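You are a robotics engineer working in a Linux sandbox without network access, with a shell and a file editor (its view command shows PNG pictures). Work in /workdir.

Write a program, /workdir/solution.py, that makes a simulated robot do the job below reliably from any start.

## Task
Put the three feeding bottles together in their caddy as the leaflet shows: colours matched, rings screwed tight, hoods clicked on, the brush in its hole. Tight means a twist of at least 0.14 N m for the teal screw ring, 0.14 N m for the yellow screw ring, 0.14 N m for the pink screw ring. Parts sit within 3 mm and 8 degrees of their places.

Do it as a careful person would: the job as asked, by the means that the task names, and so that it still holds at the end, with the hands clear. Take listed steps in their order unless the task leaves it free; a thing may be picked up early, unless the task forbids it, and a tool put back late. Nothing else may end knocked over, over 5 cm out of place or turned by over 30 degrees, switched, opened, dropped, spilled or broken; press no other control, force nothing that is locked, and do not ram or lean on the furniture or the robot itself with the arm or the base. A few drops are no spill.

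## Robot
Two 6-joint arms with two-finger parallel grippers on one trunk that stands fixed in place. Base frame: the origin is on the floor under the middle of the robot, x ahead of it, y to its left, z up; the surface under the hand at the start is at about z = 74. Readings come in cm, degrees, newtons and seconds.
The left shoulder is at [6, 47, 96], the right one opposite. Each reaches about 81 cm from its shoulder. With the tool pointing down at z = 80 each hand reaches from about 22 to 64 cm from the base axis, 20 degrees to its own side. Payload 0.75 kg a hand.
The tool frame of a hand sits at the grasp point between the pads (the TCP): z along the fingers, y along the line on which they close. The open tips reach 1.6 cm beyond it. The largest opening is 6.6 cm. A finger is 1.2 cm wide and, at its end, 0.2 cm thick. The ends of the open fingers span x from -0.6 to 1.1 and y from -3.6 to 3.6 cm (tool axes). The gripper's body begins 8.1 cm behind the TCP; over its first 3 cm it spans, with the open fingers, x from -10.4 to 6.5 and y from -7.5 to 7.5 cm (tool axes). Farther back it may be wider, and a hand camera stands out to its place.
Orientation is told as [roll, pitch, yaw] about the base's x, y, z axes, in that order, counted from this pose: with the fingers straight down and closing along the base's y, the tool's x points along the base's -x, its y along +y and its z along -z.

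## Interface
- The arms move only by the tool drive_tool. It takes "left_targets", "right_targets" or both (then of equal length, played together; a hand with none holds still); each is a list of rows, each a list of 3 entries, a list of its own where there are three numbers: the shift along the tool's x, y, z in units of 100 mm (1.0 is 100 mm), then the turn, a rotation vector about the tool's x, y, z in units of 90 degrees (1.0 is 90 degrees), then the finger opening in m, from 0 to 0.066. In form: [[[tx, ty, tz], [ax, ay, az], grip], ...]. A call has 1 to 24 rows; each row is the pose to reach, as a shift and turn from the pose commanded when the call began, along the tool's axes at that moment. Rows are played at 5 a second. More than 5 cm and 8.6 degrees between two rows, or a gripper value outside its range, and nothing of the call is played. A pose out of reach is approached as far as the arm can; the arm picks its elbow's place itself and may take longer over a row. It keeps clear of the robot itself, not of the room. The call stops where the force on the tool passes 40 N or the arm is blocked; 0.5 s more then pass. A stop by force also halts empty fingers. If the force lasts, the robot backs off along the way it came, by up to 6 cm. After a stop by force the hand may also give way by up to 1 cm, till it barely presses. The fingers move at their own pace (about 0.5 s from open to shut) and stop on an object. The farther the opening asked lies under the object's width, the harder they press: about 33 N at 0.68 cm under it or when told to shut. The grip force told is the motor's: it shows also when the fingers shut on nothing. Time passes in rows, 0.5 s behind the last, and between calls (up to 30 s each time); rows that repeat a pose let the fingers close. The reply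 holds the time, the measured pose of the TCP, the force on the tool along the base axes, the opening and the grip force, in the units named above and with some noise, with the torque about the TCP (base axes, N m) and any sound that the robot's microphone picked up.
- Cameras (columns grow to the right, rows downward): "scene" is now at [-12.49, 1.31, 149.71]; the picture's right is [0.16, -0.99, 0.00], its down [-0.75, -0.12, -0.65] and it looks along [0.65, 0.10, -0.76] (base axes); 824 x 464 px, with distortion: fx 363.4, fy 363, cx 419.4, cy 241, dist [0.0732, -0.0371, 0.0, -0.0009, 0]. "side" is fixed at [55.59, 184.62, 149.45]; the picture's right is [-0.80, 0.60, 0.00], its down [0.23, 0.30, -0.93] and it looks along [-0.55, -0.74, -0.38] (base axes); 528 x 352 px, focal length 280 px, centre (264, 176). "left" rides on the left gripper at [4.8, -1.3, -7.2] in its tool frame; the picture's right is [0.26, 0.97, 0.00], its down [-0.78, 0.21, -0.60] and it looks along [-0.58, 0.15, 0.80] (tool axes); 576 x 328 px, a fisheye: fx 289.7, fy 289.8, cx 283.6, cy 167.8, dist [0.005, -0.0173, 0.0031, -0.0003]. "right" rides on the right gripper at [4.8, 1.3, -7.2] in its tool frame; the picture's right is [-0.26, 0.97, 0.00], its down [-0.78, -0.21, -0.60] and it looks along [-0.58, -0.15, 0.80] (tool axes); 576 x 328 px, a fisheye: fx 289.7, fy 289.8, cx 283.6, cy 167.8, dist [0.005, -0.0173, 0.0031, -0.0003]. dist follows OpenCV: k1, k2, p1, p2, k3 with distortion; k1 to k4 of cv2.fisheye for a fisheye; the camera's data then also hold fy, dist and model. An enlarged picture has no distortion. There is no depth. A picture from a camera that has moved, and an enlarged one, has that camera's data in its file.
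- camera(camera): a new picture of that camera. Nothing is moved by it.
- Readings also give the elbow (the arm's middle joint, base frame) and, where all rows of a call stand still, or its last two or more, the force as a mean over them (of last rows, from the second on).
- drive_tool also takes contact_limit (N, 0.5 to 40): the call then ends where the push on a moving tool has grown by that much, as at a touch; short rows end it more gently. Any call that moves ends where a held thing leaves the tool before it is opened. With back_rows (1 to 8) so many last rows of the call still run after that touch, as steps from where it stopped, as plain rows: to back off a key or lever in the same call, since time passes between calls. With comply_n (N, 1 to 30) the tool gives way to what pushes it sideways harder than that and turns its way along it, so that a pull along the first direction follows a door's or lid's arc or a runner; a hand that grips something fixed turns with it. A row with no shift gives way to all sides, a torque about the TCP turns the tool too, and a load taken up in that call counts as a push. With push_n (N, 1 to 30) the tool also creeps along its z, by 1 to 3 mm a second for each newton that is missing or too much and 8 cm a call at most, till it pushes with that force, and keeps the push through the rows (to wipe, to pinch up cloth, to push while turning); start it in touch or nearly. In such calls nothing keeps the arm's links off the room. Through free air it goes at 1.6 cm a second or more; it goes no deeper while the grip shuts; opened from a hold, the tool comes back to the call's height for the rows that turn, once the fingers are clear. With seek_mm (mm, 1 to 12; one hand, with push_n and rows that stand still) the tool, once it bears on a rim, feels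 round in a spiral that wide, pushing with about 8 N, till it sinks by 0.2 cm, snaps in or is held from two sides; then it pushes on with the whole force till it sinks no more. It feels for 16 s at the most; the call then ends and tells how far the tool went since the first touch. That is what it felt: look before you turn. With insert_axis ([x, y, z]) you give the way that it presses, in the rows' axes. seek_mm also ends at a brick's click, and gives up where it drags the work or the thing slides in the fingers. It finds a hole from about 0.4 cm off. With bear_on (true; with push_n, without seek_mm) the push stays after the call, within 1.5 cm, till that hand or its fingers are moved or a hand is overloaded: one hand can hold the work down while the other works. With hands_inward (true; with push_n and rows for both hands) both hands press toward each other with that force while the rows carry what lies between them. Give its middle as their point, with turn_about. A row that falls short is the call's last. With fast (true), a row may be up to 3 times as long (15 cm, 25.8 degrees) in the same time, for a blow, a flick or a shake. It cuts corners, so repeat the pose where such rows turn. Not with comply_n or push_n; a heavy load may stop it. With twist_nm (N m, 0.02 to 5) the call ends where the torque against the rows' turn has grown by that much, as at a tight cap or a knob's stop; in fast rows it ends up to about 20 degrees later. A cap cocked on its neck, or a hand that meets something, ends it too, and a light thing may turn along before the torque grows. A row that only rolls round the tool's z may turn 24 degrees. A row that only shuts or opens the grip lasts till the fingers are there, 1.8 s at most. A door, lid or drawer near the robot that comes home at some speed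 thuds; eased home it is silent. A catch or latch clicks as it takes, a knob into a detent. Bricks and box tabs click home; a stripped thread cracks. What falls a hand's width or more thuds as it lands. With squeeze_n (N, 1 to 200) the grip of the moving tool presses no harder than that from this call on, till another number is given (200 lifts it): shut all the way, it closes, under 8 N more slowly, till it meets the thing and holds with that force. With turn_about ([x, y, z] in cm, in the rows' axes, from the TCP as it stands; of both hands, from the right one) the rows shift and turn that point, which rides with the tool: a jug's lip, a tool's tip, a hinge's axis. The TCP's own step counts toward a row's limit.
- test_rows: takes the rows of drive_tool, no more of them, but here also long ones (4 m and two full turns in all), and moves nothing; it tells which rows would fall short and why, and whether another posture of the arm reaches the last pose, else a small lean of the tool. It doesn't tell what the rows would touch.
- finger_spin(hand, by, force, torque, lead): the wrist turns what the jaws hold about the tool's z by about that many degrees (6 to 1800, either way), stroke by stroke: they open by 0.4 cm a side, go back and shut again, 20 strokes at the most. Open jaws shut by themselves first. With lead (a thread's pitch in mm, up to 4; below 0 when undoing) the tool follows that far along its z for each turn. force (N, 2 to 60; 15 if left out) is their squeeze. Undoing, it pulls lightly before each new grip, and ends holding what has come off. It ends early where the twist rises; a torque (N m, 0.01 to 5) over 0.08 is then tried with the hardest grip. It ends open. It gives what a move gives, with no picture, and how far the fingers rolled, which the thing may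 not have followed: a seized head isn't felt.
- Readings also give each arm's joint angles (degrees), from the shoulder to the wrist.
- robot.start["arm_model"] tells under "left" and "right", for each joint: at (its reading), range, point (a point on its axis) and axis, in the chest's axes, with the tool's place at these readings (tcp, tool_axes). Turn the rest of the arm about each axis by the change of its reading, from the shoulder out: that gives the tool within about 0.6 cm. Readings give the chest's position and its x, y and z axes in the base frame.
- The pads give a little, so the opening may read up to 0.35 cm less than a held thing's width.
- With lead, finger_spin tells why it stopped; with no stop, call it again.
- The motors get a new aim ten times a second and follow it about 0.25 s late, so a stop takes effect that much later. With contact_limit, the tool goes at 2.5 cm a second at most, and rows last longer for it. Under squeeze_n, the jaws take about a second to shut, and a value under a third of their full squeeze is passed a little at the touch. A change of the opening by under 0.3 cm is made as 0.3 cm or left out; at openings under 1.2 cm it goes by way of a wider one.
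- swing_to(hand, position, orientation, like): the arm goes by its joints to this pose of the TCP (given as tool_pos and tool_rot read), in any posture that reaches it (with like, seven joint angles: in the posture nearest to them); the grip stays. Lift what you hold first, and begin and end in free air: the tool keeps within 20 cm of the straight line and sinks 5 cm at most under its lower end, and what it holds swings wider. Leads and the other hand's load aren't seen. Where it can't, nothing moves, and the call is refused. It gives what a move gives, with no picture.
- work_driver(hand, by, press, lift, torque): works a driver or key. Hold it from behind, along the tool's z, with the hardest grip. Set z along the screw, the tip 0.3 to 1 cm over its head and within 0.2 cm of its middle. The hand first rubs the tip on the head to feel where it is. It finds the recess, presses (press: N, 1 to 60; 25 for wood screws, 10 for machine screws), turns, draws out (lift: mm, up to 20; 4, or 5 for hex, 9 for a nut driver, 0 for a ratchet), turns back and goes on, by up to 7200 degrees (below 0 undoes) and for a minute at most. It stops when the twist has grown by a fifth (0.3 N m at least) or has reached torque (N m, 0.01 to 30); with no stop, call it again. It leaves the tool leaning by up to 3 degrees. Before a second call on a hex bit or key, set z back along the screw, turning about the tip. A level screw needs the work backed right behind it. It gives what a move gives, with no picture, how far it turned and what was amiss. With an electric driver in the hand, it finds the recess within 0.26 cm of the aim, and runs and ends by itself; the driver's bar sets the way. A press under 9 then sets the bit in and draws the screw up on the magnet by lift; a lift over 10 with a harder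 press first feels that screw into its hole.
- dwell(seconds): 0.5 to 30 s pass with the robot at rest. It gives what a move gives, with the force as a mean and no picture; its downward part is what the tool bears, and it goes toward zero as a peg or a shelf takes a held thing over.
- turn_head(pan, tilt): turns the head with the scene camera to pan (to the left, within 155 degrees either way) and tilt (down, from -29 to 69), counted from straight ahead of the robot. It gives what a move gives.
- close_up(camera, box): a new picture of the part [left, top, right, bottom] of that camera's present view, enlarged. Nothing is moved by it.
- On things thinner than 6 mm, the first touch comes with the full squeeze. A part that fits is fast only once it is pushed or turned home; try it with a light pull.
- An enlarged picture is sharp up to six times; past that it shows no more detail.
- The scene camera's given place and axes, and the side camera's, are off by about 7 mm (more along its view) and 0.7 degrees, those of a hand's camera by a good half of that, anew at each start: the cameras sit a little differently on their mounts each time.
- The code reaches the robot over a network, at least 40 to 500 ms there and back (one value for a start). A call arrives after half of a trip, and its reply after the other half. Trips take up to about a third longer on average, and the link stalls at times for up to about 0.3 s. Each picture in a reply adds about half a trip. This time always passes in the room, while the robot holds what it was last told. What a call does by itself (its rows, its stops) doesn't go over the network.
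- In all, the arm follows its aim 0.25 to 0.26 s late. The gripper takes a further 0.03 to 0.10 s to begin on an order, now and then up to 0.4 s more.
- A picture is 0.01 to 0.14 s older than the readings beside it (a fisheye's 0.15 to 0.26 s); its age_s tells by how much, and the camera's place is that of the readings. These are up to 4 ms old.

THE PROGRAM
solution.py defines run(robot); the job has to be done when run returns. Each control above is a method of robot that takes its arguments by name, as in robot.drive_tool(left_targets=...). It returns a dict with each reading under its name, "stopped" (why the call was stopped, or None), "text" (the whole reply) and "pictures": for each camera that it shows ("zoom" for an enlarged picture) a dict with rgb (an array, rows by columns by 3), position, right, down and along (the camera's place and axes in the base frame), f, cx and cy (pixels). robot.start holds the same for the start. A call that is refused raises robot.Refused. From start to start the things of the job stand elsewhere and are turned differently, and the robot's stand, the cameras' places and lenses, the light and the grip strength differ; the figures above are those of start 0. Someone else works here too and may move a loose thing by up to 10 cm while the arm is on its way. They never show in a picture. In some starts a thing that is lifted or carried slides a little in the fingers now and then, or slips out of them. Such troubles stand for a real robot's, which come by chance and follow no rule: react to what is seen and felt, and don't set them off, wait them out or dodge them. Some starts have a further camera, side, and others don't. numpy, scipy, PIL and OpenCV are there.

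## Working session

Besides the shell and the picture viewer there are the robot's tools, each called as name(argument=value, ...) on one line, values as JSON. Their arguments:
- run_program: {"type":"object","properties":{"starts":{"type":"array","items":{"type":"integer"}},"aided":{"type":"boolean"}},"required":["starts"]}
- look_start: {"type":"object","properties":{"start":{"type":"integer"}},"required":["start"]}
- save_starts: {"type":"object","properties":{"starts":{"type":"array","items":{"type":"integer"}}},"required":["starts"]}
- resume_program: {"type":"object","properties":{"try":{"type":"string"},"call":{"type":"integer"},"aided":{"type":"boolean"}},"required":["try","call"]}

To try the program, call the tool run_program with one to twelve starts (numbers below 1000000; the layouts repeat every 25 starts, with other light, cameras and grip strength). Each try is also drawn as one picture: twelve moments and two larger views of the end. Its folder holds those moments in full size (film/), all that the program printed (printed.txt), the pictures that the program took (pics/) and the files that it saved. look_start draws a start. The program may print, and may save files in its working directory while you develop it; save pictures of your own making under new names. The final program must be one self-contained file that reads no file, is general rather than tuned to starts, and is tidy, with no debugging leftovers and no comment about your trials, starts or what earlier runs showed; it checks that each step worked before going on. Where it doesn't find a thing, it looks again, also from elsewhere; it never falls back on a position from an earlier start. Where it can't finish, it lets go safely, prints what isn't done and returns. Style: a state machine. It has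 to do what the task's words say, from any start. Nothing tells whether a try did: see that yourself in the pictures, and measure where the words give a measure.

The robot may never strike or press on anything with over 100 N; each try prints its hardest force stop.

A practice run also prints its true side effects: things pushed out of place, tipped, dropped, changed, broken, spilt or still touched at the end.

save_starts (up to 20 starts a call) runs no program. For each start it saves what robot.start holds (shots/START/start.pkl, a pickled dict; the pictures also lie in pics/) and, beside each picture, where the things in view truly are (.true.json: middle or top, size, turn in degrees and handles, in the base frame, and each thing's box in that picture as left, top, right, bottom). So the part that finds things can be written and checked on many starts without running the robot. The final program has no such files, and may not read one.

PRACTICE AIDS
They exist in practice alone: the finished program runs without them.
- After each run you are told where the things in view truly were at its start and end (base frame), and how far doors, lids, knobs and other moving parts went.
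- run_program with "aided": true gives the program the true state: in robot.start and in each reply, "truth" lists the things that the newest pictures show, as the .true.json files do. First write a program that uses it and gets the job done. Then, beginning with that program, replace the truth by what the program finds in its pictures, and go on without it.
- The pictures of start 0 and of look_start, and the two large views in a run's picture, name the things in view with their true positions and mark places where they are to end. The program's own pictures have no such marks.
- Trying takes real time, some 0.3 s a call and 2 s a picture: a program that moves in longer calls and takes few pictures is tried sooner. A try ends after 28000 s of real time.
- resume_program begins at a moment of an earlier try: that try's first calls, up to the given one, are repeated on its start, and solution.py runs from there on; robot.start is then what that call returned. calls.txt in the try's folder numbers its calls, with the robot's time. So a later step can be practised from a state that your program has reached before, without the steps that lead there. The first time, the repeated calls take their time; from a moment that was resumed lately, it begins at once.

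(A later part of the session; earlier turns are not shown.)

```bash
cd /workdir; cat src/d_parts.py src/e_scene.py
```

```text
# ---------------------------------------------------------------- the parts

class Shape:
    """A solid of revolution about z, given by its outline of (radius, height) points."""

    STEP, FLOOR = 0.05, -8.0

    def __init__(self, outline):
        self.outline = a = np.array(outline, float)
        self.width = a[:, 0].max()
        self.centre = np.array([0, 0, (a[:, 1].min() + a[:, 1].max()) / 2])
        self.radius = norm(a - self.centre[1:]).max()
        grid = np.stack(np.meshgrid(np.arange(0, 11, self.STEP), np.arange(self.FLOOR, 20, self.STEP)), -1)
        least, inside = np.full(grid.shape[:2], np.inf), np.zeros(grid.shape[:2], bool)
        for p, q in zip(a, np.roll(a, -1, 0)):
            if p[0] > 0 or q[0] > 0:
                share = np.clip((grid - p) @ (q - p) / ((q - p) @ (q - p)), 0, 1)
                least = np.minimum(least, norm(grid - p - share[..., None] * (q - p)))
            if p[1] != q[1]:
                share = (grid[..., 1] + 1e-6 - p[1]) / (q[1] - p[1])
                inside ^= (share >= 0) & (share < 1) & (grid[..., 0] < p[0] + share * (q[0] - p[0]))
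        self.table = np.where(inside, -least, least).astype(np.float32)

    def distance(self, points):
        """Signed distance of points in the shape's own axes."""
        at = [(points[..., 2] - self.FLOOR) / self.STEP, np.hypot(points[..., 0], points[..., 1]) / self.STEP]
        return map_coordinates(self.table, at, order=1, mode="nearest", prefilter=False)

    def graze(self, eyes, rays, step=0.16):
        """How near each ray passes (below zero: through it), where, and the normal there; in own axes."""
        eyes = np.broadcast_to(eyes, rays.shape)
        depth = np.sum((self.centre - eyes) * rays, -1)
        rows = np.arange(len(rays))
        for offsets in (np.arange(-self.radius, self.radius + step, step), np.linspace(-step, step, 9)):
            depths = depth[:, None] + offsets
            d = self.distance(eyes[:, None] + depths[..., None] * rays[:, None])
            depth = depths[rows, d.argmin(1)]
        touch = eyes + depth[:, None] * rays
        across = unit(np.cross(rays, [0.31, 0.52, 0.79]))
        normal = sum(way * (self.distance(touch + 0.03 * way) - self.distance(touch - 0.03 * way))[:, None] / 0.06
                     for way in (across, np.cross(rays, across)))
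        return d.min(1), touch, normal

    def skin(self, spacing):
        """Points spread over the surface."""
        points = []
        for p, q in zip(self.outline, self.outline[1:]):
            for r, z in np.linspace(p, q, int(norm(q - p) / spacing) + 1, endpoint=False):
                count = int(2 * math.pi * r / spacing) + 1
                points.append(about(2, np.arange(count) * 360 / count)[:, :, 0] * r + [0, 0, z])
        return np.vstack(points)


class Sleeve:
    """The coloured cup round a bottle's foot. Only its outside shows; the clear wall bleaches the rest."""

    width, low, high = 2.725, 0.05, 4.62
    centre = np.array([0, 0, (low + high) / 2])
    radius = math.hypot(width, (high - low) / 2)

    def graze(self, eyes, rays, step=None):
        eyes = np.broadcast_to(eyes, rays.shape)
        level = np.maximum(norm(rays[:, :2]), 1e-3)
        nearest = eyes - rays * (np.sum(eyes[:, :2] * rays[:, :2], 1) / level ** 2)[:, None]
        aside = norm(nearest[:, :2])
        chord = rays * (np.sqrt(np.maximum(self.width ** 2 - aside ** 2, 0)) / level)[:, None]
        entry, leaving = nearest - chord, nearest + chord
        by_bottom = (eyes[:, 2] < self.low) & (entry[:, 2] < self.centre[2])
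        entry = np.where(by_bottom[:, None], leaving, entry)
        entry[by_bottom, 2] = np.minimum(entry[by_bottom, 2], self.centre[2] - 0.01)
        outward = unit(entry * [1, 1, 0])
        rim = unit(np.cross(rays, np.cross(UP, outward)))
        rim = rim * np.sign(rim[:, 2:] * (entry[:, 2:] - self.centre[2]))
        end = np.where(entry[:, 2] > self.centre[2], self.high, self.low)
        over = (entry[:, 2] - end) * rim[:, 2]
        at_rim = (over > aside - self.width)[:, None]
        return (np.maximum(over, aside - self.width),
                np.where(at_rim, self.width * outward + end[:, None] * UP, nearest),
                np.where(at_rim, rim, unit(nearest * [1, 1, 0])))


OUTLINES = {
    "bottle": [(0, 0), (2.5, 0), (2.7, 0.2), (2.7, 8.2), (2.1, 9.3), (2.1, 10.8), (1.7, 10.8), (1.7, 9.2),
               (2.4, 8.0), (2.4, 0.3), (0, 0.3)],
    "vent": [(0, 0), (0.3, 0), (0.4, 0.12), (0.4, 5.4), (1.45, 5.4), (1.65, 5.7), (1.65, 6.2), (2.0, 6.2),
             (2.0, 6.5), (1.06, 6.5), (1.06, 7.28), (0.9, 7.5), (0, 7.5)],
    "teat": [(0, 0), (2.02, 0), (2.02, 0.3), (1.5, 0.33), (1.515, 1.4), (1.43, 1.66), (0.66, 2.48), (0.55, 2.69),
             (0.52, 3.17), (0.6, 3.57), (0.57, 3.75), (0.3, 4.02), (0, 4.02)],
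    "ring": [(2.15, 0), (2.52, 0), (2.585, 0.08), (2.59, 1.88), (2.51, 2.02), (2.21, 2.02), (2.21, 2.62),
             (2.13, 2.71), (1.545, 2.72), (1.55, 2.3), (2.0, 2.3), (2.15, 1.9)],
    "hood": [(0, 0), (2.5, 0), (2.565, 0.04), (2.565, 2.96), (2.1, 3.86), (1.88, 4.13), (1.64, 4.24), (0, 4.24)],
    "brush": [(0, 0), (0.45, 0), (0.6, 0.2), (0.6, 6.6), (0.3, 7.5), (0.15, 8.2), (1.0, 8.3), (1.0, 10.2),
              (0.4, 11.8), (0, 11.8)],
}
BODIES = {kind: Shape(outline) for kind, outline in OUTLINES.items()}
SOLID_BOTTLE = Shape(OUTLINES["bottle"][:6] + [(0, 10.8)])
PAINTED = dict(BODIES, bottle=Sleeve(), brush=Shape(OUTLINES["brush"][:5] + [(0, 7.5)]))
OPAQUE = dict(PAINTED, ring=Shape([(0, 0)] + OUTLINES["ring"][1:8] + [(0, 2.72)]))
RING_MOUTH = OUTLINES["ring"][8]
TEAT_WIDTH, VENT_CAP = 2.96, 2.1
PAINTS = {"bottle": COLOURS, "vent": ["purple"] * 3, "teat": ["tan"] * 3, "ring": COLOURS, "hood": COLOURS,
          "brush": ["orange"]}
SKINS = {kind: shape.skin(0.6) for kind, shape in BODIES.items()}
# The ways in which a part can rest on a level top: the angle of its axis from the vertical.
RESTS = {"bottle": (0, 90), "vent": (75, 0), "teat": (0, 113), "ring": (0, 180, 90), "hood": (0, 180, 90),
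         "brush": (0, 88)}


def resting(kind, place, tilt, azimuth=0.0):
    """The pose of a part that rests with its middle over a place on a level top."""
    axes = about(2, azimuth) @ about(1, tilt)
    middle = axes @ BODIES[kind].centre
    return pose(axes, np.asarray(place) - [middle[0], middle[1], (SKINS[kind] @ axes[2]).min()])


def fit_shape(shape, start, eyes, rays, scales, spread=(3, 3, 3, 30, 30, 30)):
    """Move a shape till the rays graze it; spread tells how far it may lie from its start.

    All outlines may lie a pixel or so too far in or out. Gives the pose and the share of the rays that fit."""
    middle = pose(position=shape.centre)
    first = at = start @ middle
    stiffness = np.diag(np.r_[spread, 0.001] ** -2)
    for scale in scales:
        axes = at[:3, :3]
        own_eyes, own_rays = (eyes - at[:3, 3]) @ axes + shape.centre, rays @ axes
        miss, touch, normal = shape.graze(own_eyes, own_rays, max(0.12, min(scale, 0.3)))
        slope = np.c_[normal @ axes.T, np.radians(np.cross(touch - shape.centre, normal)) @ axes.T,
                      norm(touch - own_eyes)]
        weight = 60 / len(rays) / scale ** 2 / (1 + (miss / scale) ** 2) ** 2
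        drift = np.r_[at[:3, 3] - first[:3, 3], turn_of(axes @ first[:3, :3].T), 0]
        at = nudged(at, np.linalg.solve(slope.T @ (weight[:, None] * slope) + stiffness,
                                        slope.T @ (weight * miss) - stiffness @ drift)[:6])
    return at @ inverse(middle), np.mean(1 / (1 + (miss / scale) ** 2))


def edge_rays(views, masks, centre, radius, most):
    """Eyes and rays of the masks' outlines that pass near a point."""
    eyes, rays = [np.zeros((0, 3))], [np.zeros((0, 3))]
    for view, mask in zip(views, masks):
        found = view.rays(view.outline(mask))
        found = found[(norm(np.cross(centre - view.eye, found)) < radius) & (found @ (centre - view.eye) > 0)]
        rays.append(found[np.random.default_rng(0).permutation(len(found))[:most]])
        eyes.append(np.tile(view.eye, (len(rays[-1]), 1)))
    return np.vstack(eyes), np.vstack(rays)


def middle_of(kind, place):
    return apply(place, PAINTED[kind].centre[None])[0]


def passing(shape, place, eye, rays, within=0.7):
    """For each ray: how near it passes a placed shape, and at what depth."""
    centre = apply(place, shape.centre[None])[0] - eye
    miss, depth = norm(np.cross(centre, rays)) - shape.radius, rays @ centre
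    near = (miss < within) & (depth > 0)
    miss[~near] = np.maximum(miss[~near], within)
    if near.any():
        own_eye = (eye - place[:3, 3]) @ place[:3, :3]
        miss[near], touch, _ = shape.graze(own_eye, rays[near] @ place[:3, :3], 0.25)
        depth[near] = norm(touch - own_eye)
    return miss, depth


def refined(kind, place, views, masks, spread, scales=(0.4, 0.25, 0.15, 0.1, 0.07, 0.05, 0.05)):
    """A part's pose fitted to the outlines near it, and the share of them that fits."""
    shape = PAINTED[kind]
    eyes, rays = edge_rays(views, masks, middle_of(kind, place), shape.radius + 0.3 + 2 * scales[0],
                           60 + 240 // len(views))
    return fit_shape(shape, place, eyes, rays, scales, spread) if len(rays) > 15 else (place, 0.0)


def contour(kind, eye):
    """Points on a part's edges as an eye sees them, their normals, and which are outermost; in own axes."""
    shape = OPAQUE[kind]
    steps = np.linspace(-1.15, 1.15, 56) * (shape.radius + 0.2)
    spots = np.stack(np.meshgrid(steps, steps, [0]), -1).reshape(-1, 3)
    rays = unit(shape.centre + spots @ frame_on(shape.centre - eye).T - eye)
    miss, touch, normals = shape.graze(eye, rays, 0.25)
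    near = (miss > 0.02) & (miss < 0.02 + steps[1] - steps[0])
    normals = unit(normals[near])
    points = eye + rays[near] * norm(touch[near] - eye)[:, None] - miss[near, None] * normals
    exact = abs(shape.graze(eye, unit(points - eye))[0]) < 0.015
    points, normals = points[exact], normals[exact]
    if kind == "ring" and eye[2] > RING_MOUTH[1] + 0.12 * norm(eye):
        out = about(2, np.arange(0, 360, 6))[:, :, 0]
        mouth = RING_MOUTH[0] * out + RING_MOUTH[1] * UP
        inward = unit(np.cross(mouth - eye, np.cross(UP, out)))
        inward *= -np.sign(np.sum(inward * out, 1))[:, None]
        points, normals = np.vstack([points, mouth]), np.vstack([normals, inward])
    return points, normals, np.arange(len(points)) < exact.sum()


def edges_near(view, paint, points, normals, outermost, scale):
    """For points on a contour: how far out the picture shows the edge of a colour, and how surely (0 to 1)."""
    at = view.pixels(points)
    out = 100 * (view.pixels(points + 0.01 * normals) - at)
    width = max(scale * np.median(norm(out)), 1.5)
    offsets = np.arange(-int(2 * width) - 7, int(2 * width) + 8)
    lines = at[:, None] + offsets[:, None] * unit(out)[:, None]
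    along = unit(out)[:, None, ::-1] * [1, -1]
    shades = [view.sample(view.smooth, lines + k * along) for k in (-3, -1.5, 0, 1.5, 3)]
    rise = norm(np.gradient(np.mean(shades, 0), axis=1))
    askew = norm(shades[3] + shades[4] - shades[0] - shades[1]) / 6
    sharp = rise - (np.roll(rise, 4, 1) + np.roll(rise, -4, 1)) / 2 - askew
    peaks = (rise >= np.roll(rise, 1, 1)) & (rise > np.roll(rise, -1, 1)) & (abs(offsets) <= offsets[-1] - 6)
    colour = view.sample(view.tint(paint), lines)
    inner, outer = [(np.roll(colour, 3 * way, 1) + np.roll(colour, 5 * way, 1)) / 2 for way in (1, -1)]
    merit = (peaks * np.clip(sharp / 0.012, 0, 1) * np.clip(inner / 0.2 - 0.3, 0, 1)
             * np.clip(2.2 - 2 * outermost[:, None] * outer / (inner + 0.01), 0.2, 1))
    best = np.argmax(merit * np.exp(-0.5 * (offsets / (1.5 * width)) ** 2), 1)
    return (offsets[0] + peak_of(rise, best)) / norm(out), merit[np.arange(len(at)), best]


def turned_over(kind, place):
    return place @ pose(about(0, 180), 2 * PAINTED[kind].centre)


# ---------------------------------------------------------------- the scene

# The caddy stands on a mat that carries three pegs and the brush's stand (in the caddy's first axes).
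MAT_LOW, MAT_HIGH = np.array([-22.2, -38.3, -4.0]), np.array([10.9, 33.6, -3.0])
PEG = Shape([(0, 0), (1.05, 0), (1.05, 5.5), (0, 5.5)])
BRUSH_STAND = Shape([(0.65, 0), (1.2, 0), (1.2, 2), (0.65, 2)])
POSTS = [(PEG, (-16.0, 20.25)), (PEG, (-5.5, 20.25)), (PEG, (5.0, 20.25)), (BRUSH_STAND, (-15.0, -14.8))]
# The leaflet leans back; its axes start at the middle one of the three discs printed on it.
DISC_LEVEL, DISC_RADIUS, DISC_PITCH, LEAFLET_LEAN = 1.15, 1.6, 5.1, 29
LEAFLET_LOW, LEAFLET_HIGH = np.array([0, -12.4, -5.8]), np.array([12, 29.8, 25.0])
# The plate that carries the arms, with the margin that the robot keeps from it (in the base frame).
ROBOT_PLATE = np.array([[-25, -64, 70], [17.8, 64, 83.8]])
# Room that is kept out of until it has been seen.
UNSEEN = np.array([[-35, -70, -4], [40, 70, 9.5]])
LEAFLET_UNSEEN = np.array([[16, -40, -4], [40, 40, 22]])
# Swings and slides in the fingers from which a held part is looked for.
SLIPS = [(0, 0), (14, 0), (-14, 0), (0, 0.7), (0, -0.7), (30, 0), (-30, 0)]


class Part:
    def __init__(self, kind, paint):
        self.kind, self.paint = kind, paint
        self.pose = None
        self.seated = False
        self.hole = None
        self.fast = False
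        self.turned = self.pushes = 0

    def __str__(self):
        return f"{self.paint} {self.kind}"

    @property
    def middle(self):
        return middle_of(self.kind, self.pose)

    @property
    def done(self):
        return self.seated and (self.fast or self.kind not in ("ring", "hood"))


class Scene:
    """What is known of the work place: the fixtures and where each part is."""

    def __init__(self, caddy):
        self.parts = [Part(kind, paint) for kind, paints in PAINTS.items() for paint in paints]
        self.boxes = {"unseen": (caddy, *UNSEEN), "leaflet": (caddy, *LEAFLET_UNSEEN)}
        self.anchor(caddy)

    def anchor(self, caddy):
        """Put the fixtures where this pose of the caddy has them."""
        self.caddy = self.frame = caddy
        self.table, self.mat = caddy[2, 3] + MAT_LOW[2], caddy[2, 3] + MAT_HIGH[2]
        self.boxes.update(caddy=(caddy, CADDY_LOW, CADDY_HIGH), mat=(caddy, MAT_LOW, MAT_HIGH),
                          robot=(pose(), *ROBOT_PLATE))
        self.posts = [(shape, caddy @ pose(position=[*place, MAT_HIGH[2]])) for shape, place in POSTS]

    def move_caddy(self, caddy):
        """The caddy has slid to this pose, with all that sits in it."""
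        for part in self.parts:
            if part.seated:
                part.pose = caddy @ inverse(self.caddy) @ part.pose
        self.caddy = caddy
        self.boxes["caddy"] = (caddy, CADDY_LOW, CADDY_HIGH)

    def local(self, point):
        return (point - self.frame[:3, 3]) @ self.frame[:3, :3]

    def spot(self, x, y, z=MAT_HIGH[2]):
        return self.frame[:3, 3] + self.frame[:3, :3] @ [x, y, z]
< truncated lines 289-322 >
...], norm(np.maximum(beyond, 0)) + np.minimum(beyond.max(1), 0))
        x, y, z = flat.T.copy()
        for shape, place in self.solids(without):
            centre, reach = apply(place, shape.centre[None])[0], shape.radius + cap
            near = np.flatnonzero(z < centre[2] + reach)
            near = near[(x[near] - centre[0]) ** 2 + (y[near] - centre[1]) ** 2 < reach ** 2]
            if len(near):
                least[near] = np.minimum(least[near], shape.distance(apply(inverse(place), flat[near])))
        return least.reshape(points.shape[:-1])

    def hidden(self, eye, rays, depths, without=()):
        """Which rays meet something known before their depth."""
        blocked = np.zeros(len(rays), bool)
        for shape, place in self.solids(without):
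            miss, depth = passing(shape, place, eye, rays, 0.1)
            blocked |= (miss < 0.1) & (depth < depths)
        for name, (place, low, high) in self.boxes.items():
            way = rays @ place[:3, :3] + 1e-9
            crossings = (np.array([low, high])[:, None] - apply(inverse(place), eye[None])) / way
            enters, leaves = crossings.min(0).max(1), crossings.max(0).min(1)
            blocked |= (enters < leaves) & (enters > 0) & (enters < depths) & (name not in without)
        return blocked

    def in_sight(self, arm, tool, gap, points, without=()):
        """Which points the hand's camera shows from a tool pose."""
        eye = (tool @ arm.camera_mount())[:3, 3]
        return (in_picture(arm, tool, gap, points)
                & ~self.hidden(eye, unit(points - eye), norm(points - eye) - 0.4, without))

    def unrest(self, kind, place):
        """How far a part at this pose floats over everything or sinks into something."""
        skin = apply(place, SKINS[kind])
        hollow = ["caddy"] * (kind in ("bottle", "brush")) + [part for part in self.parts if part.seated]
        return max(self.clearance(skin).min(), -self.clearance(skin, hollow).min(), 0)

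    # -- measuring a part by its edges

    def traced(self, part, place, view, scale):
        """The points of a placed part's contour that a view shows, their normals, their misses and their merits."""
        back = np.linalg.inv(place)
        points, normals, outermost = contour(part.kind, apply(back, view.eye[None])[0])
        points, normals = apply(place, points), unit(normals @ back[:3, :3])
        shown = view.inside(view.pixels(points), 8) & self.in_sight(view.arm, view.tool, view.gap, points, [part])
        if shown.sum() < 10:
            return np.zeros((0, 3)), np.zeros((0, 3)), np.zeros(0), np.zeros(0)
        points, normals = points[shown], normals[shown]
        return points, normals, *edges_near(view, part.paint, points, normals, outermost[shown], scale)

    def tracked(self, part, start, views, spread, axes=np.eye(3), squash=np.eye(4)):
        """A part's pose fitted to the edges near a start, and the share of its contour that fits.

        spread tells how far it may lie from the start, in the given axes."""
        middle = pose(position=PAINTED[part.kind].centre)
        first = at = start @ middle
        basis = np.kron(np.eye(2), axes)
        stiffness = basis @ np.diag(np.array(spread, float) ** -2) @ basis.T
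        for scale in (0.3, 0.2, 0.12, 0.08, 0.05, 0.035, 0.025, 0.025):
            found = [self.traced(part, squash @ at @ inverse(middle), view, scale) for view in views]
            points, normals, miss, merit = map(np.concatenate, zip(*found))
            if not len(points):
                return start, 0.0
            slope = np.c_[normals, np.radians(np.cross(points - at[:3, 3], normals))]
            drift, step = np.r_[at[:3, 3] - first[:3, 3], turn_of(at[:3, :3] @ first[:3, :3].T)], np.zeros(6)
            for _ in range(3):
                fit = 1 / (1 + ((miss - slope @ step) / scale) ** 2)
                weight = 60 / len(miss) * merit * (fit / scale) ** 2
                step = np.linalg.solve(slope.T @ (weight[:, None] * slope) + stiffness,
                                       slope.T @ (weight * miss) - stiffness @ drift)
            at = nudged(at, step)
        return at @ inverse(middle), np.mean(merit * fit)

    def in_hand(self, part, view):
        """The pose of a part that may have slid or swung between the fingers, and the share that fits.

        A picture hardly tells how the slim brush leans toward the camera; it keeps its lean unless it has moved."""
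        shape, tool, held = PAINTED[part.kind], view.tool, inverse(view.tool) @ part.pose
        pinched = view.gap / TEAT_WIDTH if part.kind == "teat" and 2 < view.gap < TEAT_WIDTH else 1
        squash = tool @ np.diag([1, pinched, 1, 1]) @ inverse(tool)
        eyes, rays = edge_rays([view], [self.unexplained(view, part.paint, [part])], part.middle,
                               shape.radius + 2, 300)
        if len(rays) < 30:
            return part.pose, 0.0
        eyes, rays, best = apply(inverse(tool), eyes), rays @ tool[:3, :3], (part.pose, 0.0)
        for (swing, slide), by_colour in itertools.product(SLIPS, (False, True)):
            start = pose(about(1, swing), [0, 0, slide]) @ held
            if by_colour:
                start = fit_shape(shape, start, eyes, rays, (0.8, 0.5, 0.3, 0.2, 0.12, 0.08), (1, 0.15, 1, 2, 12, 2))[0]
            place, share = self.tracked(part, tool @ start, [view], (0.5, 0.2, 0.5, 3, 8, 3), tool[:3, :3], squash)
            if share > best[1] + 0.02:
                best = place, share
            if by_colour and best[1] > 0.7:
                break
        if part.kind == "brush":
            foot = best[0][:3, 3]
            sight = unit(foot - view.eye)
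            shift = np.cross(sight, np.cross(foot - part.pose[:3, 3], sight))
            if norm(shift) < 0.5:
                return shifted(part.pose, shift), best[1]
        return best

    # -- finding the parts

    def agreement(self, kind, place, views, masks, without=()):
        """How well a placed part covers its colour (0 to 1), and how many views' worth of it is in sight."""
        shape, centre = PAINTED[kind], middle_of(kind, place)
        spots = np.stack(np.meshgrid(*[np.linspace(-1, 1, 30) * (shape.radius + 0.6)] * 2, [0]), -1).reshape(-1, 3)
        hits = total = sight = 0.0
        for view, mask in zip(views, masks):
            points = centre + spots @ frame_on(centre - view.eye).T
            if not view.inside(view.pixels(points)).any():
                continue
            miss, depth = passing(shape, place, view.eye, unit(points - view.eye))
            points, miss, depth = points[miss < 0.5], miss[miss < 0.5], depth[miss < 0.5]
            pixels, within = view.pixels(points), miss < 0
            painted = view.shows(mask, pixels)
            plain = view.shows(view.readable if kind == "ring" else ~view.blind, pixels)
            if (plain & within).any():
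                plain &= (painted & within) | ~self.hidden(view.eye, unit(points - view.eye), depth, without)
                hits += np.sum(painted & within) / within.sum()
                total += np.sum(plain & (within | painted)) / within.sum()
                sight += np.sum(plain & within) / within.sum()
        return hits / max(total, 0.05), sight

    def unexplained(self, view, paint, without=()):
        """The pixels of a colour that no known part accounts for."""
        mask = view.masks[paint]
        pixels = np.argwhere(mask[1::3, 1::3])
        taken = np.zeros(mask[1::3, 1::3].shape, np.uint8)
        for part in self.parts:
            if part.paint == paint and part.pose is not None and part not in without and len(pixels):
                shape = SOLID_BOTTLE if part.kind == "bottle" else BODIES[part.kind]
                rays = view.rays(3 * pixels[:, ::-1] + 1)
                under = passing(shape, part.pose, view.eye, rays, 0.2)[0] < 0.15
                for upper in without if part.seated else ():
                    under &= passing(BODIES[upper.kind], upper.pose, view.eye, rays)[0] > 0.5
                taken[tuple(pixels[under].T)] = 1
        taken = cv2.dilate(cv2.resize(taken, mask.shape[::-1], interpolation=cv2.INTER_NEAREST), np.ones((5, 5)))
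        return mask & (taken == 0)

    def patches(self, views, masks):
        """The thickest points of coloured patches over the work place, thickest first: (view number, pixel)."""
        found = []
        for number, (view, mask) in enumerate(zip(views, masks)):
            whole = filled(mask).astype(np.uint8)
            thickness = cv2.distanceTransform(whole, cv2.DIST_L2, 3)
            count, labels, stats, _ = cv2.connectedComponentsWithStats(whole)
            for label in np.flatnonzero(stats[1:, 4] > 60) + 1:
                pixel = np.unravel_index(np.argmax(thickness * (labels == label)), mask.shape)
                place = view.on_level(pixel[::-1], self.table + 3)
                scale, local = norm(place - view.eye) / view.lens["f"], self.local(place)
                if (stats[label, 4] * scale ** 2 > 2.4 and thickness[pixel] * scale > 0.3
                        and MAT_LOW[0] - 7 < local[0] < 38 and abs(local[1]) < 66):
                    found.append((-thickness[pixel] * scale, number, pixel[::-1]))
        return [(number, np.array(pixel, float)) for _, number, pixel in sorted(found)]

    def guesses(self, kinds, view, mask, pixel):
        """Placed parts whose outline fits the patch at a pixel of one view: (kind, pose).

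        A lying bottle's sleeve looks much alike both ways round, so both are given."""
        floor = self.floor_at(view.on_level(pixel, self.table + 2.5))
        eyes, rays = edge_rays([view], [mask], view.on_level(pixel, floor + 2), 4 + 3 * ("vent" in kinds), 100)
        fits = {}
        for kind in kinds if len(rays) > 15 else ():
            shape = PAINTED[kind]
            for tilt in RESTS[kind]:
                for azimuth in range(0, 360, 45) if tilt % 180 else [0]:
                    start = resting(kind, [0, 0, floor], tilt, azimuth)
                    thick = apply(start, np.array([[0, 0, 6.2 if kind == "vent" else shape.centre[2]]]))[0]
                    if kind == "bottle":
                        thick -= shape.width * unit(np.cross(start[:3, 2], np.cross(view.rays(pixel), start[:3, 2])))
                    start = shifted(start, view.on_level(pixel, thick[2]) - thick)
                    place, share = fit_shape(shape, start, eyes, rays, (1.2, 0.8, 0.5, 0.3, 0.2, 0.12),
                                             (3, 3, 0.25, 6, 6, 30))
                    fits.setdefault((kind, tilt), []).append((share, kind, place))
        fits = [max(same, key=lambda fit: fit[0]) for same in fits.values()]
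        best = max([fit[0] for fit in fits], default=0)
        fits = [fit[1:] for fit in fits if fit[0] > max(0.25, 0.7 * best)]
        return fits + [(kind, turned_over(kind, place)) for kind, place in fits if kind == "bottle" and place[2, 2] < 0.7]

    def judged(self, kind, place, views, masks, spread):
        """A pose fitted to all the views, and its merit; None where it does not hold up."""
        place, share = refined(kind, place, views, masks, spread)
        cover, sight = self.agreement(kind, place, views, masks)
        unrest = self.unrest(kind, place)
        if cover < 0.64 or sight < 0.5 or unrest > 0.85:
            return None
        doubt = 0.04 / sight + 0.2 * max(unrest - 0.3, 0)
        return cover + 0.3 * share - doubt + 0.04 * (place[2, 2] > 0.85), kind, place

    def candidates(self, paint, views, former):
        """Placed parts that would explain the patches of a colour, best first: (merit, kind, pose)."""
        masks = [self.unexplained(view, paint) for view in views]
        kinds = [kind for kind in PAINTS if paint in PAINTS[kind]]
        found = [self.judged(kind, place, views, masks, (1, 1, 0.3, 6, 6, 6)) for kind, place in former]
        tried = []
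        for number, pixel in self.patches(views, masks):
            view = views[number]
            spot, ray = view.on_level(pixel, self.table + 3), view.rays(pixel)
            settled = any(fit and fit[0] > 1.05 and norm(np.cross(middle_of(*fit[1:]) - view.eye, ray)) < 3.2
                          for fit in found[len(former):])
            if not settled and sum(norm(spot - old) < 2.5 for old in tried) < 3:
                tried.append(spot)
                found += [self.judged(kind, place, views, masks, (3, 3, 0.6, 10, 10, 10))
                          for kind, place in self.guesses(kinds, view, masks[number], pixel)]
        return sorted(filter(None, found), key=lambda fit: -fit[0])

    def search(self, paint, views, former, out_of_sight):
        """Give the patches of a colour to the parts that are lost or out of sight; gives the parts found."""
        free = [part for part in self.parts if part.paint == paint and (part.pose is None or part in out_of_sight)]
        known = [(part.kind, former[part]) for part in free if part in former]
        found, spots = [], []
        for merit, kind, place in self.candidates(paint, views, known) if free else ():
            spot = middle_of(kind, place)

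            def remoteness(part):
                if part in former:
                    return norm(middle_of(kind, former[part]) - spot)
                return 15 if part.pose is None else 20 + norm(part.middle - spot)

            if all(norm(spot - other) > 3.2 or merit > rival for other, rival in spots):
                owners = [part for part in free if part.kind == kind and part not in found
                          and (part.pose is None or merit > 0.95)]
                spots.append((spot, np.inf if owners else merit - 0.08))
                if owners:
                    found.append(min(owners, key=remoteness))
                    found[-1].pose = place
        return found

    def observe(self, views, target=None):
        """Bring the loose parts up to date with these views; gives those that were seen."""
        seen, out_of_sight, former = [], [], {}
        for part in self.parts:
            if part.pose is not None and not part.seated:
                masks = [self.unexplained(view, part.paint, [part]) for view in views]
                cover, sight = self.agreement(part.kind, part.pose, views, masks, [part])
                if sight < 0.5:
                    out_of_sight.append(part)
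                elif cover > 0.62 and part is not target:
                    seen.append(part)
                else:
                    former[part] = part.pose
        for part in former:
            part.pose = None
        paints = dict.fromkeys(part.paint for part in self.parts)
        while paints:
            found = [part for paint in paints for part in self.search(paint, views, former, out_of_sight)]
            seen, out_of_sight = seen + found, [part for part in out_of_sight if part not in found]
            paints = dict.fromkeys(part.paint for part in self.parts if part.pose is None and found)
        return seen
```

View /workdir/tmp/a.png

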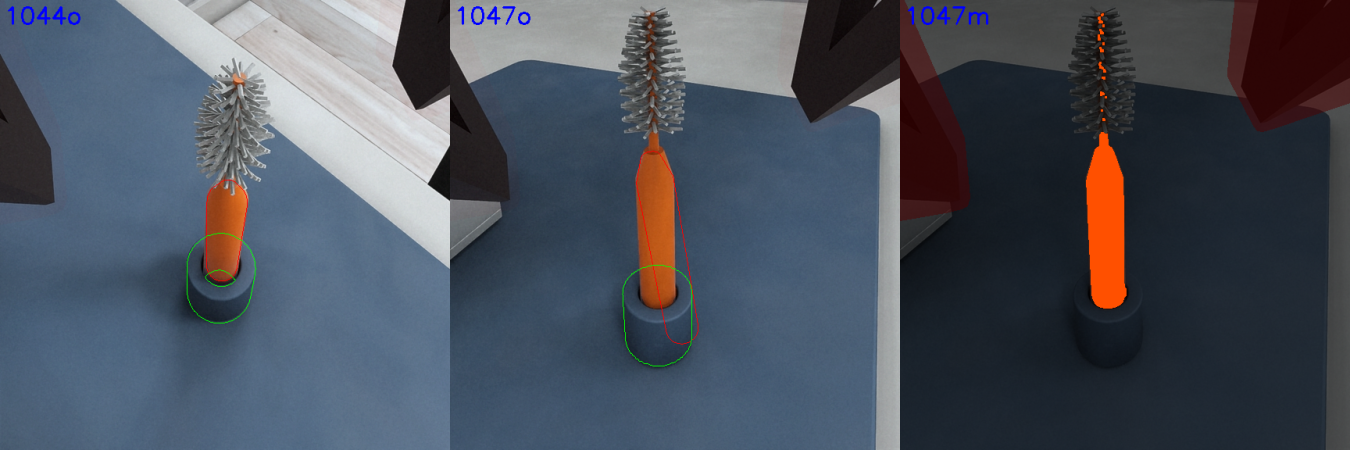

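```bash
cd /workdir; cat src/c_view.py; sed -n 68,108p src/e_scene.py
```

```text
# ---------------------------------------------------------------- pictures

def picture_pose(picture):
    u, _, v = np.linalg.svd(np.c_[picture["right"], picture["down"], picture["along"]])
    return pose(u @ v, picture["position"])


def lens_pixels(lens, points):
    """Pixels of points in a camera's own axes."""
    x, y, z = np.moveaxis(points, -1, 0)
    if "dist" in lens:
        r = np.maximum(np.hypot(x, y), 1e-9)
        theta = np.arctan2(r, z)
        scale = theta * np.polyval([*lens["dist"][3::-1], 1], np.minimum(theta, 1.4) ** 2) / r
    else:
        scale = 1 / np.maximum(z, 0.3)
    return np.stack([lens["cx"] + lens["f"] * scale * x, lens["cy"] + lens["f"] * scale * y], -1)


# The corners of the finger on the +y side, in tool axes, with the jaws shut.
FINGER = np.array([[x, y, z] for z, xs, ys in ((1.6, (-0.5, 0.85), (0, 0.25)), (-2.5, (-2.3, 2.2), (0.3, 2.2)),
                                              (-4.6, (-3.0, 2.6), (0.5, 2.7))) for x in xs for y in ys])
HUES = {"teal": 170, "pink": 338, "yellow": 46, "tan": 34, "orange": 18, "purple": 258}


def finger_section(z):
    """The back, inner, front and outer face of a finger at a level of the tool."""
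    levels = FINGER.reshape(3, 4, 3)[::-1]
    return [np.interp(z, levels[:, 0, 2], levels[:, corner, axis]) for corner in (0, 3) for axis in (0, 1)]


def in_picture(arm, tool, gap, points):
    """Which points the hand's camera shows from a tool pose, clear of the fingers."""
    whole, mount, own = arm.robot.start["pictures"][arm.name], arm.camera_mount(), apply(inverse(tool), points)
    pixels = lens_pixels(whole, apply(inverse(mount), own))
    x, y, z = np.moveaxis(np.linspace(mount[:3, 3], own, 25), -1, 0)
    back, inner, front, outer = finger_section(z)
    aside = abs(y) - gap / 2
    covered = (z < 1.75) & (x > back - 0.15) & (x < front + 0.15) & (aside > inner - 0.05) & (aside < outer + 0.15)
    return np.all((pixels > 3) & (pixels < np.array(whole["rgb"].shape[1::-1]) - 3), -1) & ~covered.any(0)


class View:
    """An enlarged, undistorted picture from a hand camera."""

    def __init__(self, arm, picture):
        self.arm, self.rgb = arm, picture["rgb"]
        self.lens = {key: picture[key] for key in ("f", "cx", "cy")}
        self.q = arm.backward(picture_pose(picture) @ inverse(arm.mount))[0]
        self.gap = arm.gap
        self.outlines, self.tints = {}, {}
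        self.update()

    def hsv(self):
        balanced = (self.rgb / (255 * self.arm.white)).astype(np.float32)
        return cv2.split(cv2.cvtColor(cv2.GaussianBlur(balanced, (0, 0), 0.8), cv2.COLOR_RGB2HSV))

    def blind(self):
        """Where the hand's own fingers hide the view."""
        mask = np.zeros(self.rgb.shape[:2], np.uint8)
        for side in (1, -1):
            corners = (FINGER[:, None] + ball([0, self.gap / 2, 0], 0.2)).reshape(-1, 3) * [1, side, 1]
            pixels = np.clip(self.pixels(apply(self.tool, corners)), -3e4, 3e4)
            cv2.fillConvexPoly(mask, cv2.convexHull(pixels.astype(np.int32)), 1)
        return mask > 0

    def readable(self):
        """Where there is light enough to tell a colour."""
        return ~self.blind & (self.hsv[2] > 0.13)

    def masks(self):
        """Where each colour shows."""
        hue, saturation, _ = self.hsv

        def within(low, high, least):
            return (hue > low) & (hue < high) & (saturation > least) & self.readable

        def cleaned(mask):
            return cv2.morphologyEx(mask.astype(np.uint8), cv2.MORPH_OPEN, np.ones((3, 3))) > 0

        warm, golden = within(27, 62, 0.3), hue + 35 * saturation > 63
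        orange = cleaned(within(8, 29, 0.5) & (hue < 9 + 28 * saturation))
        tan = cleaned(warm & ~golden & ~orange)
        return {"teal": cleaned(within(150, 192, 0.3)), "pink": cleaned(within(315, 358, 0.24)),
                "yellow": cleaned(warm & ~tan & ~orange & (saturation > 0.38)), "tan": tan, "orange": orange,
                "purple": cleaned(within(232, 285, 0.18))}

    def sharp(self):
        """Where the colour changes abruptly, away from the fingers."""
        smooth = cv2.GaussianBlur(self.rgb.astype(np.float32), (0, 0), 1.2)
        change = norm(np.concatenate([cv2.Sobel(smooth, -1, 1, 0), cv2.Sobel(smooth, -1, 0, 1)], -1)) / 8
        near_fingers = cv2.dilate(self.blind.astype(np.uint8), np.ones((5, 5))) > 0
        return (change > 1.5 + 0.015 * norm(smooth)) & ~near_fingers

    def smooth(self):
        return cv2.GaussianBlur(np.sqrt(self.rgb.astype(np.float32) / 255), (0, 0), 1.0)

    def tint(self, paint):
        """How strongly each pixel shows a colour."""
        if paint not in self.tints:
            hue, saturation, value = self.hsv
            likeness = np.clip(2 - abs((hue - HUES[paint] + 180) % 360 - 180) / 16, 0, 1)
            self.tints[paint] = saturation * likeness * np.clip(value / 0.08 - 0.4, 0, 1)
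        return self.tints[paint]

    def outline(self, mask):
        """The places between the pixels where the patches of a mask end at a sharp edge."""
        if id(mask) not in self.outlines:
            whole = filled(mask)
            across = np.argwhere((whole[:, 1:] != whole[:, :-1]) & self.sharp[:, 1:]) + [0, 0.5]
            down = np.argwhere((whole[1:] != whole[:-1]) & self.sharp[1:]) + [0.5, 0]
            self.outlines[id(mask)] = mask, np.vstack([across, down])[:, ::-1]
        return self.outlines[id(mask)][1]

    def update(self):
        """Take the camera's pose from the arm's present calibration."""
        self.tool = self.arm.tool_at(self.q)
        self.camera = self.tool @ self.arm.camera_mount()
        self.eye = self.camera[:3, 3]

    def pixels(self, points, camera=None):
        camera = self.camera if camera is None else camera
        return lens_pixels(self.lens, (points - camera[:3, 3]) @ camera[:3, :3])

    def rays(self, pixels):
        flat = (np.asarray(pixels, float) - [self.lens["cx"], self.lens["cy"]]) / self.lens["f"]
        return unit(np.concatenate([flat, np.ones_like(flat[..., :1])], -1) @ self.camera[:3, :3].T)

    def on_level(self, pixels, height):
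        rays = self.rays(pixels)
        return self.eye + rays * (height - self.eye[2]) / np.minimum(rays[..., 2:], -1e-3)

    def inside(self, pixels, border=0):
        size = np.array(self.rgb.shape[1::-1])
        return np.all((pixels >= border) & (pixels <= size - 1 - border), -1)

    def shows(self, mask, pixels):
        """The mask at these pixels; false outside the picture."""
        at = np.clip(np.round(pixels), 0, np.array(mask.shape[::-1]) - 1).astype(int)
        return mask[at[..., 1], at[..., 0]] & self.inside(pixels)

    @staticmethod
    def sample(image, pixels):
        """An image's values at a table of places between its pixels."""
        return cv2.remap(image, pixels.astype(np.float32), None, cv2.INTER_LINEAR, borderMode=cv2.BORDER_REPLICATE)


def photograph(arm, points, margin=6):
    """A picture of the part of the hand camera's view that holds the points."""
    whole = arm.robot.start["pictures"][arm.name]
    camera = arm.tool @ arm.camera_mount()
    pixels = lens_pixels(whole, (points - camera[:3, 3]) @ camera[:3, :3])
    size = np.array(whole["rgb"].shape[1::-1])
    low = np.clip(pixels.min(0) - margin, 0, size - 50)
    high = np.clip(pixels.max(0) + margin, low + 50, size)
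    reply = arm.robot.close_up(camera=arm.name, box=[int(v) for v in (*low, *high)])
    return View(arm, reply["pictures"]["zoom"])


def looking_at(arm, target, distance, azimuth, tilt, roll=0.0):
    """The tool pose that shows a target just beyond the finger tips, at that distance."""
    axes = pointing(azimuth, tilt, roll)
    sight = unit([-0.27, 0.07 * arm.side, 1])
    return pose(axes, target - axes @ (arm.mount[:3, 3] + distance * sight))


def filled(mask):
    """The mask with its holes closed."""
    outlines, _ = cv2.findContours(mask.astype(np.uint8), cv2.RETR_EXTERNAL, cv2.CHAIN_APPROX_SIMPLE)
    return cv2.drawContours(np.zeros(mask.shape, np.uint8), outlines, -1, 1, -1) > 0


def ball(centre, radius):
    return np.asarray(centre) + radius * unit([p for p in itertools.product((-1, 0, 1), repeat=3) if any(p)])


# ---------------------------------------------------------------- the caddy

# In the caddy's axes: origin on its top at the middle hole, x away from the dots, y along the row.
HOLE_PITCH, HOLE_RADIUS = 8.5, 2.757
DOT_X, DOT_RADIUS = -3.983, 0.79
BRUSH_HOLE_Y, BRUSH_HOLE_RADIUS = -15.1, 0.652
CADDY_LOW, CADDY_HIGH = np.array([-5.31, -17.51, -3.0]), np.array([4.12, 12.9, 0.0])
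DOTS = np.array([[DOT_X, i * HOLE_PITCH, 0] for i in (1, 0, -1)])
CADDY_CORNERS = np.array([[x, y, 0] for x, y in ((CADDY_LOW[0], CADDY_LOW[1]), (CADDY_LOW[0], CADDY_HIGH[1]),
                                                 (CADDY_HIGH[0], CADDY_HIGH[1]), (CADDY_HIGH[0], CADDY_LOW[1]))])
COLOURS = ("teal", "yellow", "pink")


def caddy_outline():
    """Points on the edges of the caddy's white top, and their directions into the white."""
    points, inward = [], []
    circles = [([0, dot[1], 0], HOLE_RADIUS, 32) for dot in DOTS] + [(dot, DOT_RADIUS, 20) for dot in DOTS]
    for centre, radius, count in circles + [([0, BRUSH_HOLE_Y, 0], BRUSH_HOLE_RADIUS, 16)]:
        out = about(2, np.arange(count) * 360 / count)[:, :, 0]
        points.append(centre + radius * out)
        inward.append(out)
    for a, b in zip(CADDY_CORNERS, np.roll(CADDY_CORNERS, -1, 0)):
        shares = np.linspace(0.03, 0.97, int(2 * norm(b - a)))[:, None]
        points.append(a + shares * (b - a))
        inward.append(np.tile(unit(np.cross(b - a, UP)), (len(shares), 1)))
    return np.vstack(points), np.vstack(inward)


CADDY_EDGES, CADDY_INWARD = caddy_outline()


def coloured_dots(view):
    """Round coloured patches on white, as (colour, pixel, area)."""
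    hue, saturation, _ = view.hsv
    found = []
    for colour, middle in zip(COLOURS, (172, 47, 338)):
        mask = (abs((hue - middle + 180) % 360 - 180) < 22) & (saturation > 0.27)
        count, labels, stats, centres = cv2.connectedComponentsWithStats(mask.astype(np.uint8))
        for i in range(1, count):
            if 30 < stats[i, 4] < 5000:
                patch = (labels == i).astype(np.uint8)
                rim = cv2.dilate(patch, np.ones((9, 9))) > cv2.dilate(patch, np.ones((5, 5)))
                if np.median(saturation[rim]) < 0.24:
                    found.append((colour, centres[i], stats[i, 4]))
    return found


def row_of_dots(view, height, radius, pitch):
    """Three evenly spaced dots of the three colours: the row's pose, its colours from the left, its places."""
    dots = []
    for colour, pixel, area in coloured_dots(view):
        place = view.on_level(pixel, height)
        across, down = view.on_level(pixel + np.eye(2), height) - place
        if 0.5 < area * norm(np.cross(across, down)) / (math.pi * radius ** 2) < 2.2:
            dots.append((colour, place))
    best, least = None, 0.29 * pitch
    for row in itertools.permutations(dots, 3):
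        a, b, c = (place for _, place in row)
        if len({colour for colour, _ in row}) == 3 and a[1] > c[1]:
            error = abs(norm(a - c) / 2 - pitch) + 1.5 * norm(a + c - 2 * b)
            if error < least:
                along = unit(a - c)
                axes = np.c_[np.cross(along, UP), along, UP]
                best, least = (pose(axes, b), [colour for colour, _ in row], np.array([a, b, c])), error
    return best


def camera_by_caddy(view, camera, shown=True, least=130, spread=np.inf):
    """Refine a camera pose, given in the caddy's axes, on those of the caddy's edges that are shown.

    Gives the pose and the information on it, or None where fewer than the least number of points fit."""
    white = view.rgb.min(2).astype(np.float32)
    for width in (14, 8, 4, 2):
        at = view.pixels(CADDY_EDGES, camera)
        along = unit(view.pixels(CADDY_EDGES + 0.01 * np.cross(CADDY_INWARD, UP), camera) - at)
        normal = along[:, ::-1] * [1, -1]
        normal *= np.sign(np.sum((view.pixels(CADDY_EDGES + 0.01 * CADDY_INWARD, camera) - at) * normal, 1))[:, None]
        offsets = np.arange(-width - 2, width + 2.1, 0.5)
        lines = at[:, None] + offsets[:, None] * normal[:, None]
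        shade = sum(view.sample(white, lines + k * along[:, None]) for k in (-1, 0, 1)) / 3
        seen = view.inside(lines).all(1) & shown
        if seen.sum() < 0.7 * least:
            return None
        level = np.median(shade[seen, -1])
        rise = (shade[:, 3:-2] - shade[:, :-5]) * (shade[:, 5:] > 0.88 * level)
        seen &= rise.max(1) > 0.04 * level
        edge = at + (offsets[0] + 0.75 + 0.5 * peak_of(shade[:, 3:-2] - shade[:, :-5], rise.argmax(1)))[:, None] * normal
        if seen.sum() < 0.7 * least:
            return None

        def misses(step):
            return np.sum((view.pixels(CADDY_EDGES[seen], nudged(camera, step)) - edge[seen]) * normal[seen], 1)

        step = np.zeros(6)
        for _ in range(3):
            weight = 1 / np.hypot(misses(step) / (0.2 * width), 1)
            step, info = gauss_newton(lambda s: np.r_[weight * misses(s), s / spread], step, 1)
        miss = abs(misses(step))
        camera = nudged(camera, step)
    return (camera, info) if np.median(miss) < 0.35 and (miss < 0.6).sum() > least else None


def peak_of(rows, index):
    """The place of each row's peak near its index, between the samples."""
    index = np.clip(index, 1, rows.shape[1] - 2)
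    a, b, c = (rows[np.arange(len(rows)), index + k] for k in (-1, 0, 1))
    return index + np.clip(0.5 * (a - c) / np.minimum(a - 2 * b + c, -1e-6), -1, 1)


def sight_caddy(view, top):
    """Find the caddy in a picture: the camera's pose in the caddy's axes, its information, the colours."""
    rough = row_of_dots(view, top, DOT_RADIUS, HOLE_PITCH)
    if rough is None:
        return None
    row, colours, places = rough
    camera, pixels = shifted(inverse(row) @ view.camera, DOTS[1]), view.pixels(places)
    step, _ = gauss_newton(lambda s: np.r_[(view.pixels(DOTS, nudged(camera, s)) - pixels).ravel(),
                                           s[:3] / 3, s[3:] / 3], np.zeros(6), 4)
    fit = camera_by_caddy(view, nudged(camera, step))
    return fit and (*fit, colours)


def white_of(view, camera):
    """The camera's colour cast, from the caddy's white top."""
    pixels = view.pixels(CADDY_EDGES + 0.3 * CADDY_INWARD, camera)
    colours = view.sample(view.rgb.astype(np.float32), pixels[None, view.shows(~view.blind, pixels)])[0]
    return np.median(colours / np.maximum(colours[:, 1:2], 1), 0)


Sighting = collections.namedtuple("Sighting", "arm q camera info")


def calibrate(arms, sightings, caddy):
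    """Fit the arms' calibrations to sightings of the caddy; gives the caddy's pose."""
    size = len(CALIBRATION_SPREAD)
    model_noise = np.diag([0.035] * 3 + [0.05] * 3) ** 2
    weights = [np.linalg.cholesky(np.linalg.inv(0.3 * np.linalg.inv(s.info) + model_noise)).T for s in sightings]
    spread = np.r_[20, 20, 0.4, 10, np.tile(CALIBRATION_SPREAD, len(arms))]

    def placed(x):
        return nudged(caddy, np.r_[x[:3], 0, 0, x[3]])

    def misses(x):
        out = []
        for i, arm in enumerate(arms):
            own = [k for k, s in enumerate(sightings) if s.arm is arm]
            if own:
                c = x[4 + i * size:4 + (i + 1) * size]
                told = (inverse(placed(x)) @ arm.tool_at(np.array([sightings[k].q for k in own]), c)
                        @ arm.camera_mount(c))
                seen = np.array([sightings[k].camera for k in own])
                steps = np.c_[told[:, :3, 3] - seen[:, :3, 3],
                              turn_of(told[:, :3, :3] @ np.swapaxes(seen[:, :3, :3], 1, 2))]
                out += [weights[k] @ step for k, step in zip(own, steps)]
        return np.array(out)

    x = np.r_[np.zeros(4), np.concatenate([arm.calibration for arm in arms])]
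    trust = np.ones((len(sightings), 1))
    for _ in range(5):
        x, _ = gauss_newton(lambda v: np.r_[(trust * misses(v)).ravel(), v / spread], x, 1)
        trust = 1 / np.hypot(norm(misses(x)) / 4, 1)[:, None]
    for i, arm in enumerate(arms):
        arm.calibration = x[4 + i * size:4 + (i + 1) * size]
    return placed(x)
        return (point - self.frame[:3, 3]) @ self.frame[:3, :3]

    def spot(self, x, y, z=MAT_HIGH[2]):
        return self.frame[:3, 3] + self.frame[:3, :3] @ [x, y, z]

    def floor_at(self, point):
        local = self.local(point)[:2]
        return self.mat if np.all((local > MAT_LOW[:2]) & (local < MAT_HIGH[:2])) else self.table

    def find_leaflet(self, views):
        rows = [row_of_dots(view, self.caddy[2, 3] + DISC_LEVEL, DISC_RADIUS, DISC_PITCH) for view in views]
        rows = [row[0] for row in rows if row and 10 < self.local(row[0][:3, 3])[0] < 29]
        if rows:
            row = np.median(rows, 0)
            axes = about(2, math.degrees(math.atan2(row[1, 0], row[0, 0]))) @ about(1, LEAFLET_LEAN)
            self.boxes["leaflet"] = (pose(axes, row[:3, 3]), LEAFLET_LOW, LEAFLET_HIGH)

    # -- room

    def height(self, points):
        """The distance of points from the table and the mat."""
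        return self.clearance(points, ["caddy", "leaflet", "unseen", "robot", PEG, BRUSH_STAND, *self.parts])

    def solids(self, without=()):
        return ([post for post in self.posts if post[0] not in without]
                + [(BODIES[part.kind], part.pose) for part in self.parts
                   if part.pose is not None and part not in without])

    def clearance(self, points, without=(), cap=6.0):
        """The distance of points from everything known, up to a cap."""
        flat = points.reshape(-1, 3)
        least = np.minimum(flat[:, 2] - self.table, cap) if "table" not in without else np.full(len(flat), cap)
        for name, (place, low, high) in self.boxes.items():
            if name not in without:
                beyond = abs(apply(inverse(place), flat) - (low + high) / 2) - (high - low) / 2
                near = np.maximum(np.maximum(beyond[:, 0], beyond[:, 1]), beyond[:, 2]) < cap
                beyond = beyond[near]
                least[near] = np.minimum(least[near], norm(np.maximum(beyond, 0)) + np.minimum(beyond.max(1), 0))
        x, y, z = flat.T.copy()
        for shape, place in self.solids(without):
            centre, reach = apply(place, shape.centre[None])[0], shape.radius + cap
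```

```bash
cd /workdir; cp -r src tmp/src_backup7; cat tmp/sub.py; cat tmp/ld.py | head -40; ls runs | tail -40 | tr '\n' ' '; tail -3 tmp/mem.txt; pgrep -af "mem|sleep" | head
```

```text
def sub(f,a,b):
    f='/workdir/src/'+f
    s=open(f).read();assert s.count(a)==1,(f,a,s.count(a));open(f,'w').write(s.replace(a,b))
import sys,pickle;sys.path.insert(0,'/workdir')
import glob
src=''.join(open(f).read() for f in sorted(glob.glob('/workdir/src/[a-w]_*.py')))
exec(compile(src,'lib','exec'))
np.set_printoptions(linewidth=200,suppress=True,precision=2)
class Rb: pass
def load(run,st):
    d=pickle.load(open(f'/workdir/runs/{run}_start{st}/log.pkl','rb'))
    r=Rb();r.start=pickle.load(open(f'/workdir/shots/{st%25}/start.pkl','rb'))
    arms={h:Arm(r,h) for h in HANDS}
    for h,c in zip(HANDS,d['cal']): arms[h].calibration=c if len(c)>15 else np.insert(c,9,[0,0])
    V=[]
    for e in d['views']:
        v=View.__new__(View);v.arm=arms[e['hand']];v.rgb=e['rgb'];v.lens=e['lens'];v.q=e['q'];v.gap=e['gap'];v.tag=e['tag'];v.e=e;v.outlines={};v.tints={};v.update();V.append(v)
    return d,arms,V
def grid(ims,n,name='/workdir/tmp/a.png',size=None):
    if size: ims=[cv2.resize(i,(size,size),interpolation=cv2.INTER_AREA) for i in ims]
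    ims=list(ims)
    while len(ims)%n: ims.append(np.zeros_like(ims[0]))
    cv2.imwrite(name,np.vstack([np.hstack(ims[i:i+n]) for i in range(0,len(ims),n)])[:,:,::-1])
def poly(im,uv,col,closed=False): cv2.polylines(im,[np.round(uv*16).astype(np.int32)],closed,col,1,cv2.LINE_AA,4)
def rectify(v,T,e1,e2,r1,r2,s=30,off=np.zeros(3),gamma=.55,step=2):
    a=np.arange(r1[0],r1[1],1/s);b=np.arange(r2[1],r2[0],-1/s)
    P=off+a[None,:,None]*np.array(e1)+b[:,None,None]*np.array(e2)
    uv=v.pixels(apply(T,P.reshape(-1,3))).reshape(len(b),len(a),2).astype(np.float32)
    im=cv2.remap(v.rgb,uv[...,0],uv[...,1],cv2.INTER_CUBIC)
    im=(255*(im/255.)**gamma).astype(np.uint8);o=im.copy()
    for x in np.arange(np.ceil(r1[0]/step)*step,r1[1],step):
        u=int(round((x-r1[0])*s));cv2.line(o,(u,0),(u,len(b)),(255,0,0),1);cv2.putText(im,f'{x:g}',(u+2,12),0,.4,(0,0,255))
    for y in np.arange(np.ceil(r2[0]/step)*step,r2[1],step):
        u=int(round((r2[1]-y)*s));cv2.line(o,(0,u),(len(a),u),(255,0,0),1);cv2.putText(im,f'{y:g}',(2,u-2),0,.4,(0,0,255))
    return cv2.addWeighted(im,.7,o,.3,0)

def recal(run,st):
    import os
    d,arms,V=load(run,st);fn=f'/workdir/tmp/r_{run}_{st}.pkl'
    if os.path.exists(fn): cal,caddy=pickle.load(open(fn,'rb'))
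    else:
        S=[(v,*f[:2]) for v in V if v.tag in('cal','survey') for f in [sight_caddy(v,78)] if f]
        caddy,m=calibrate(list(arms.values()),S,d['caddy']);cal=[a.calibration for a in arms.values()]
024_start4 024_start5 024_start7 024_start8 025_start50 025_start51 025_start52 025_start53 025_start57 025_start58 025_start59 025_start60 025_start61 025_start62 025_start68 025_start70 026_start75 026_start76 026_start77 026_start78 026_start82 026_start84 026_start85 026_start86 026_start87 026_start88 026_start89 026_start93 027_start109 027_start110 027_start79 027_start80 027_start81 027_start83 027_start90 027_start91 027_start92 027_start96 027_start97 027_start98 Mem:            3984        2719         811          13         703        1265
15:37:13
Mem:            3984        2722         809          13         702        1262
```

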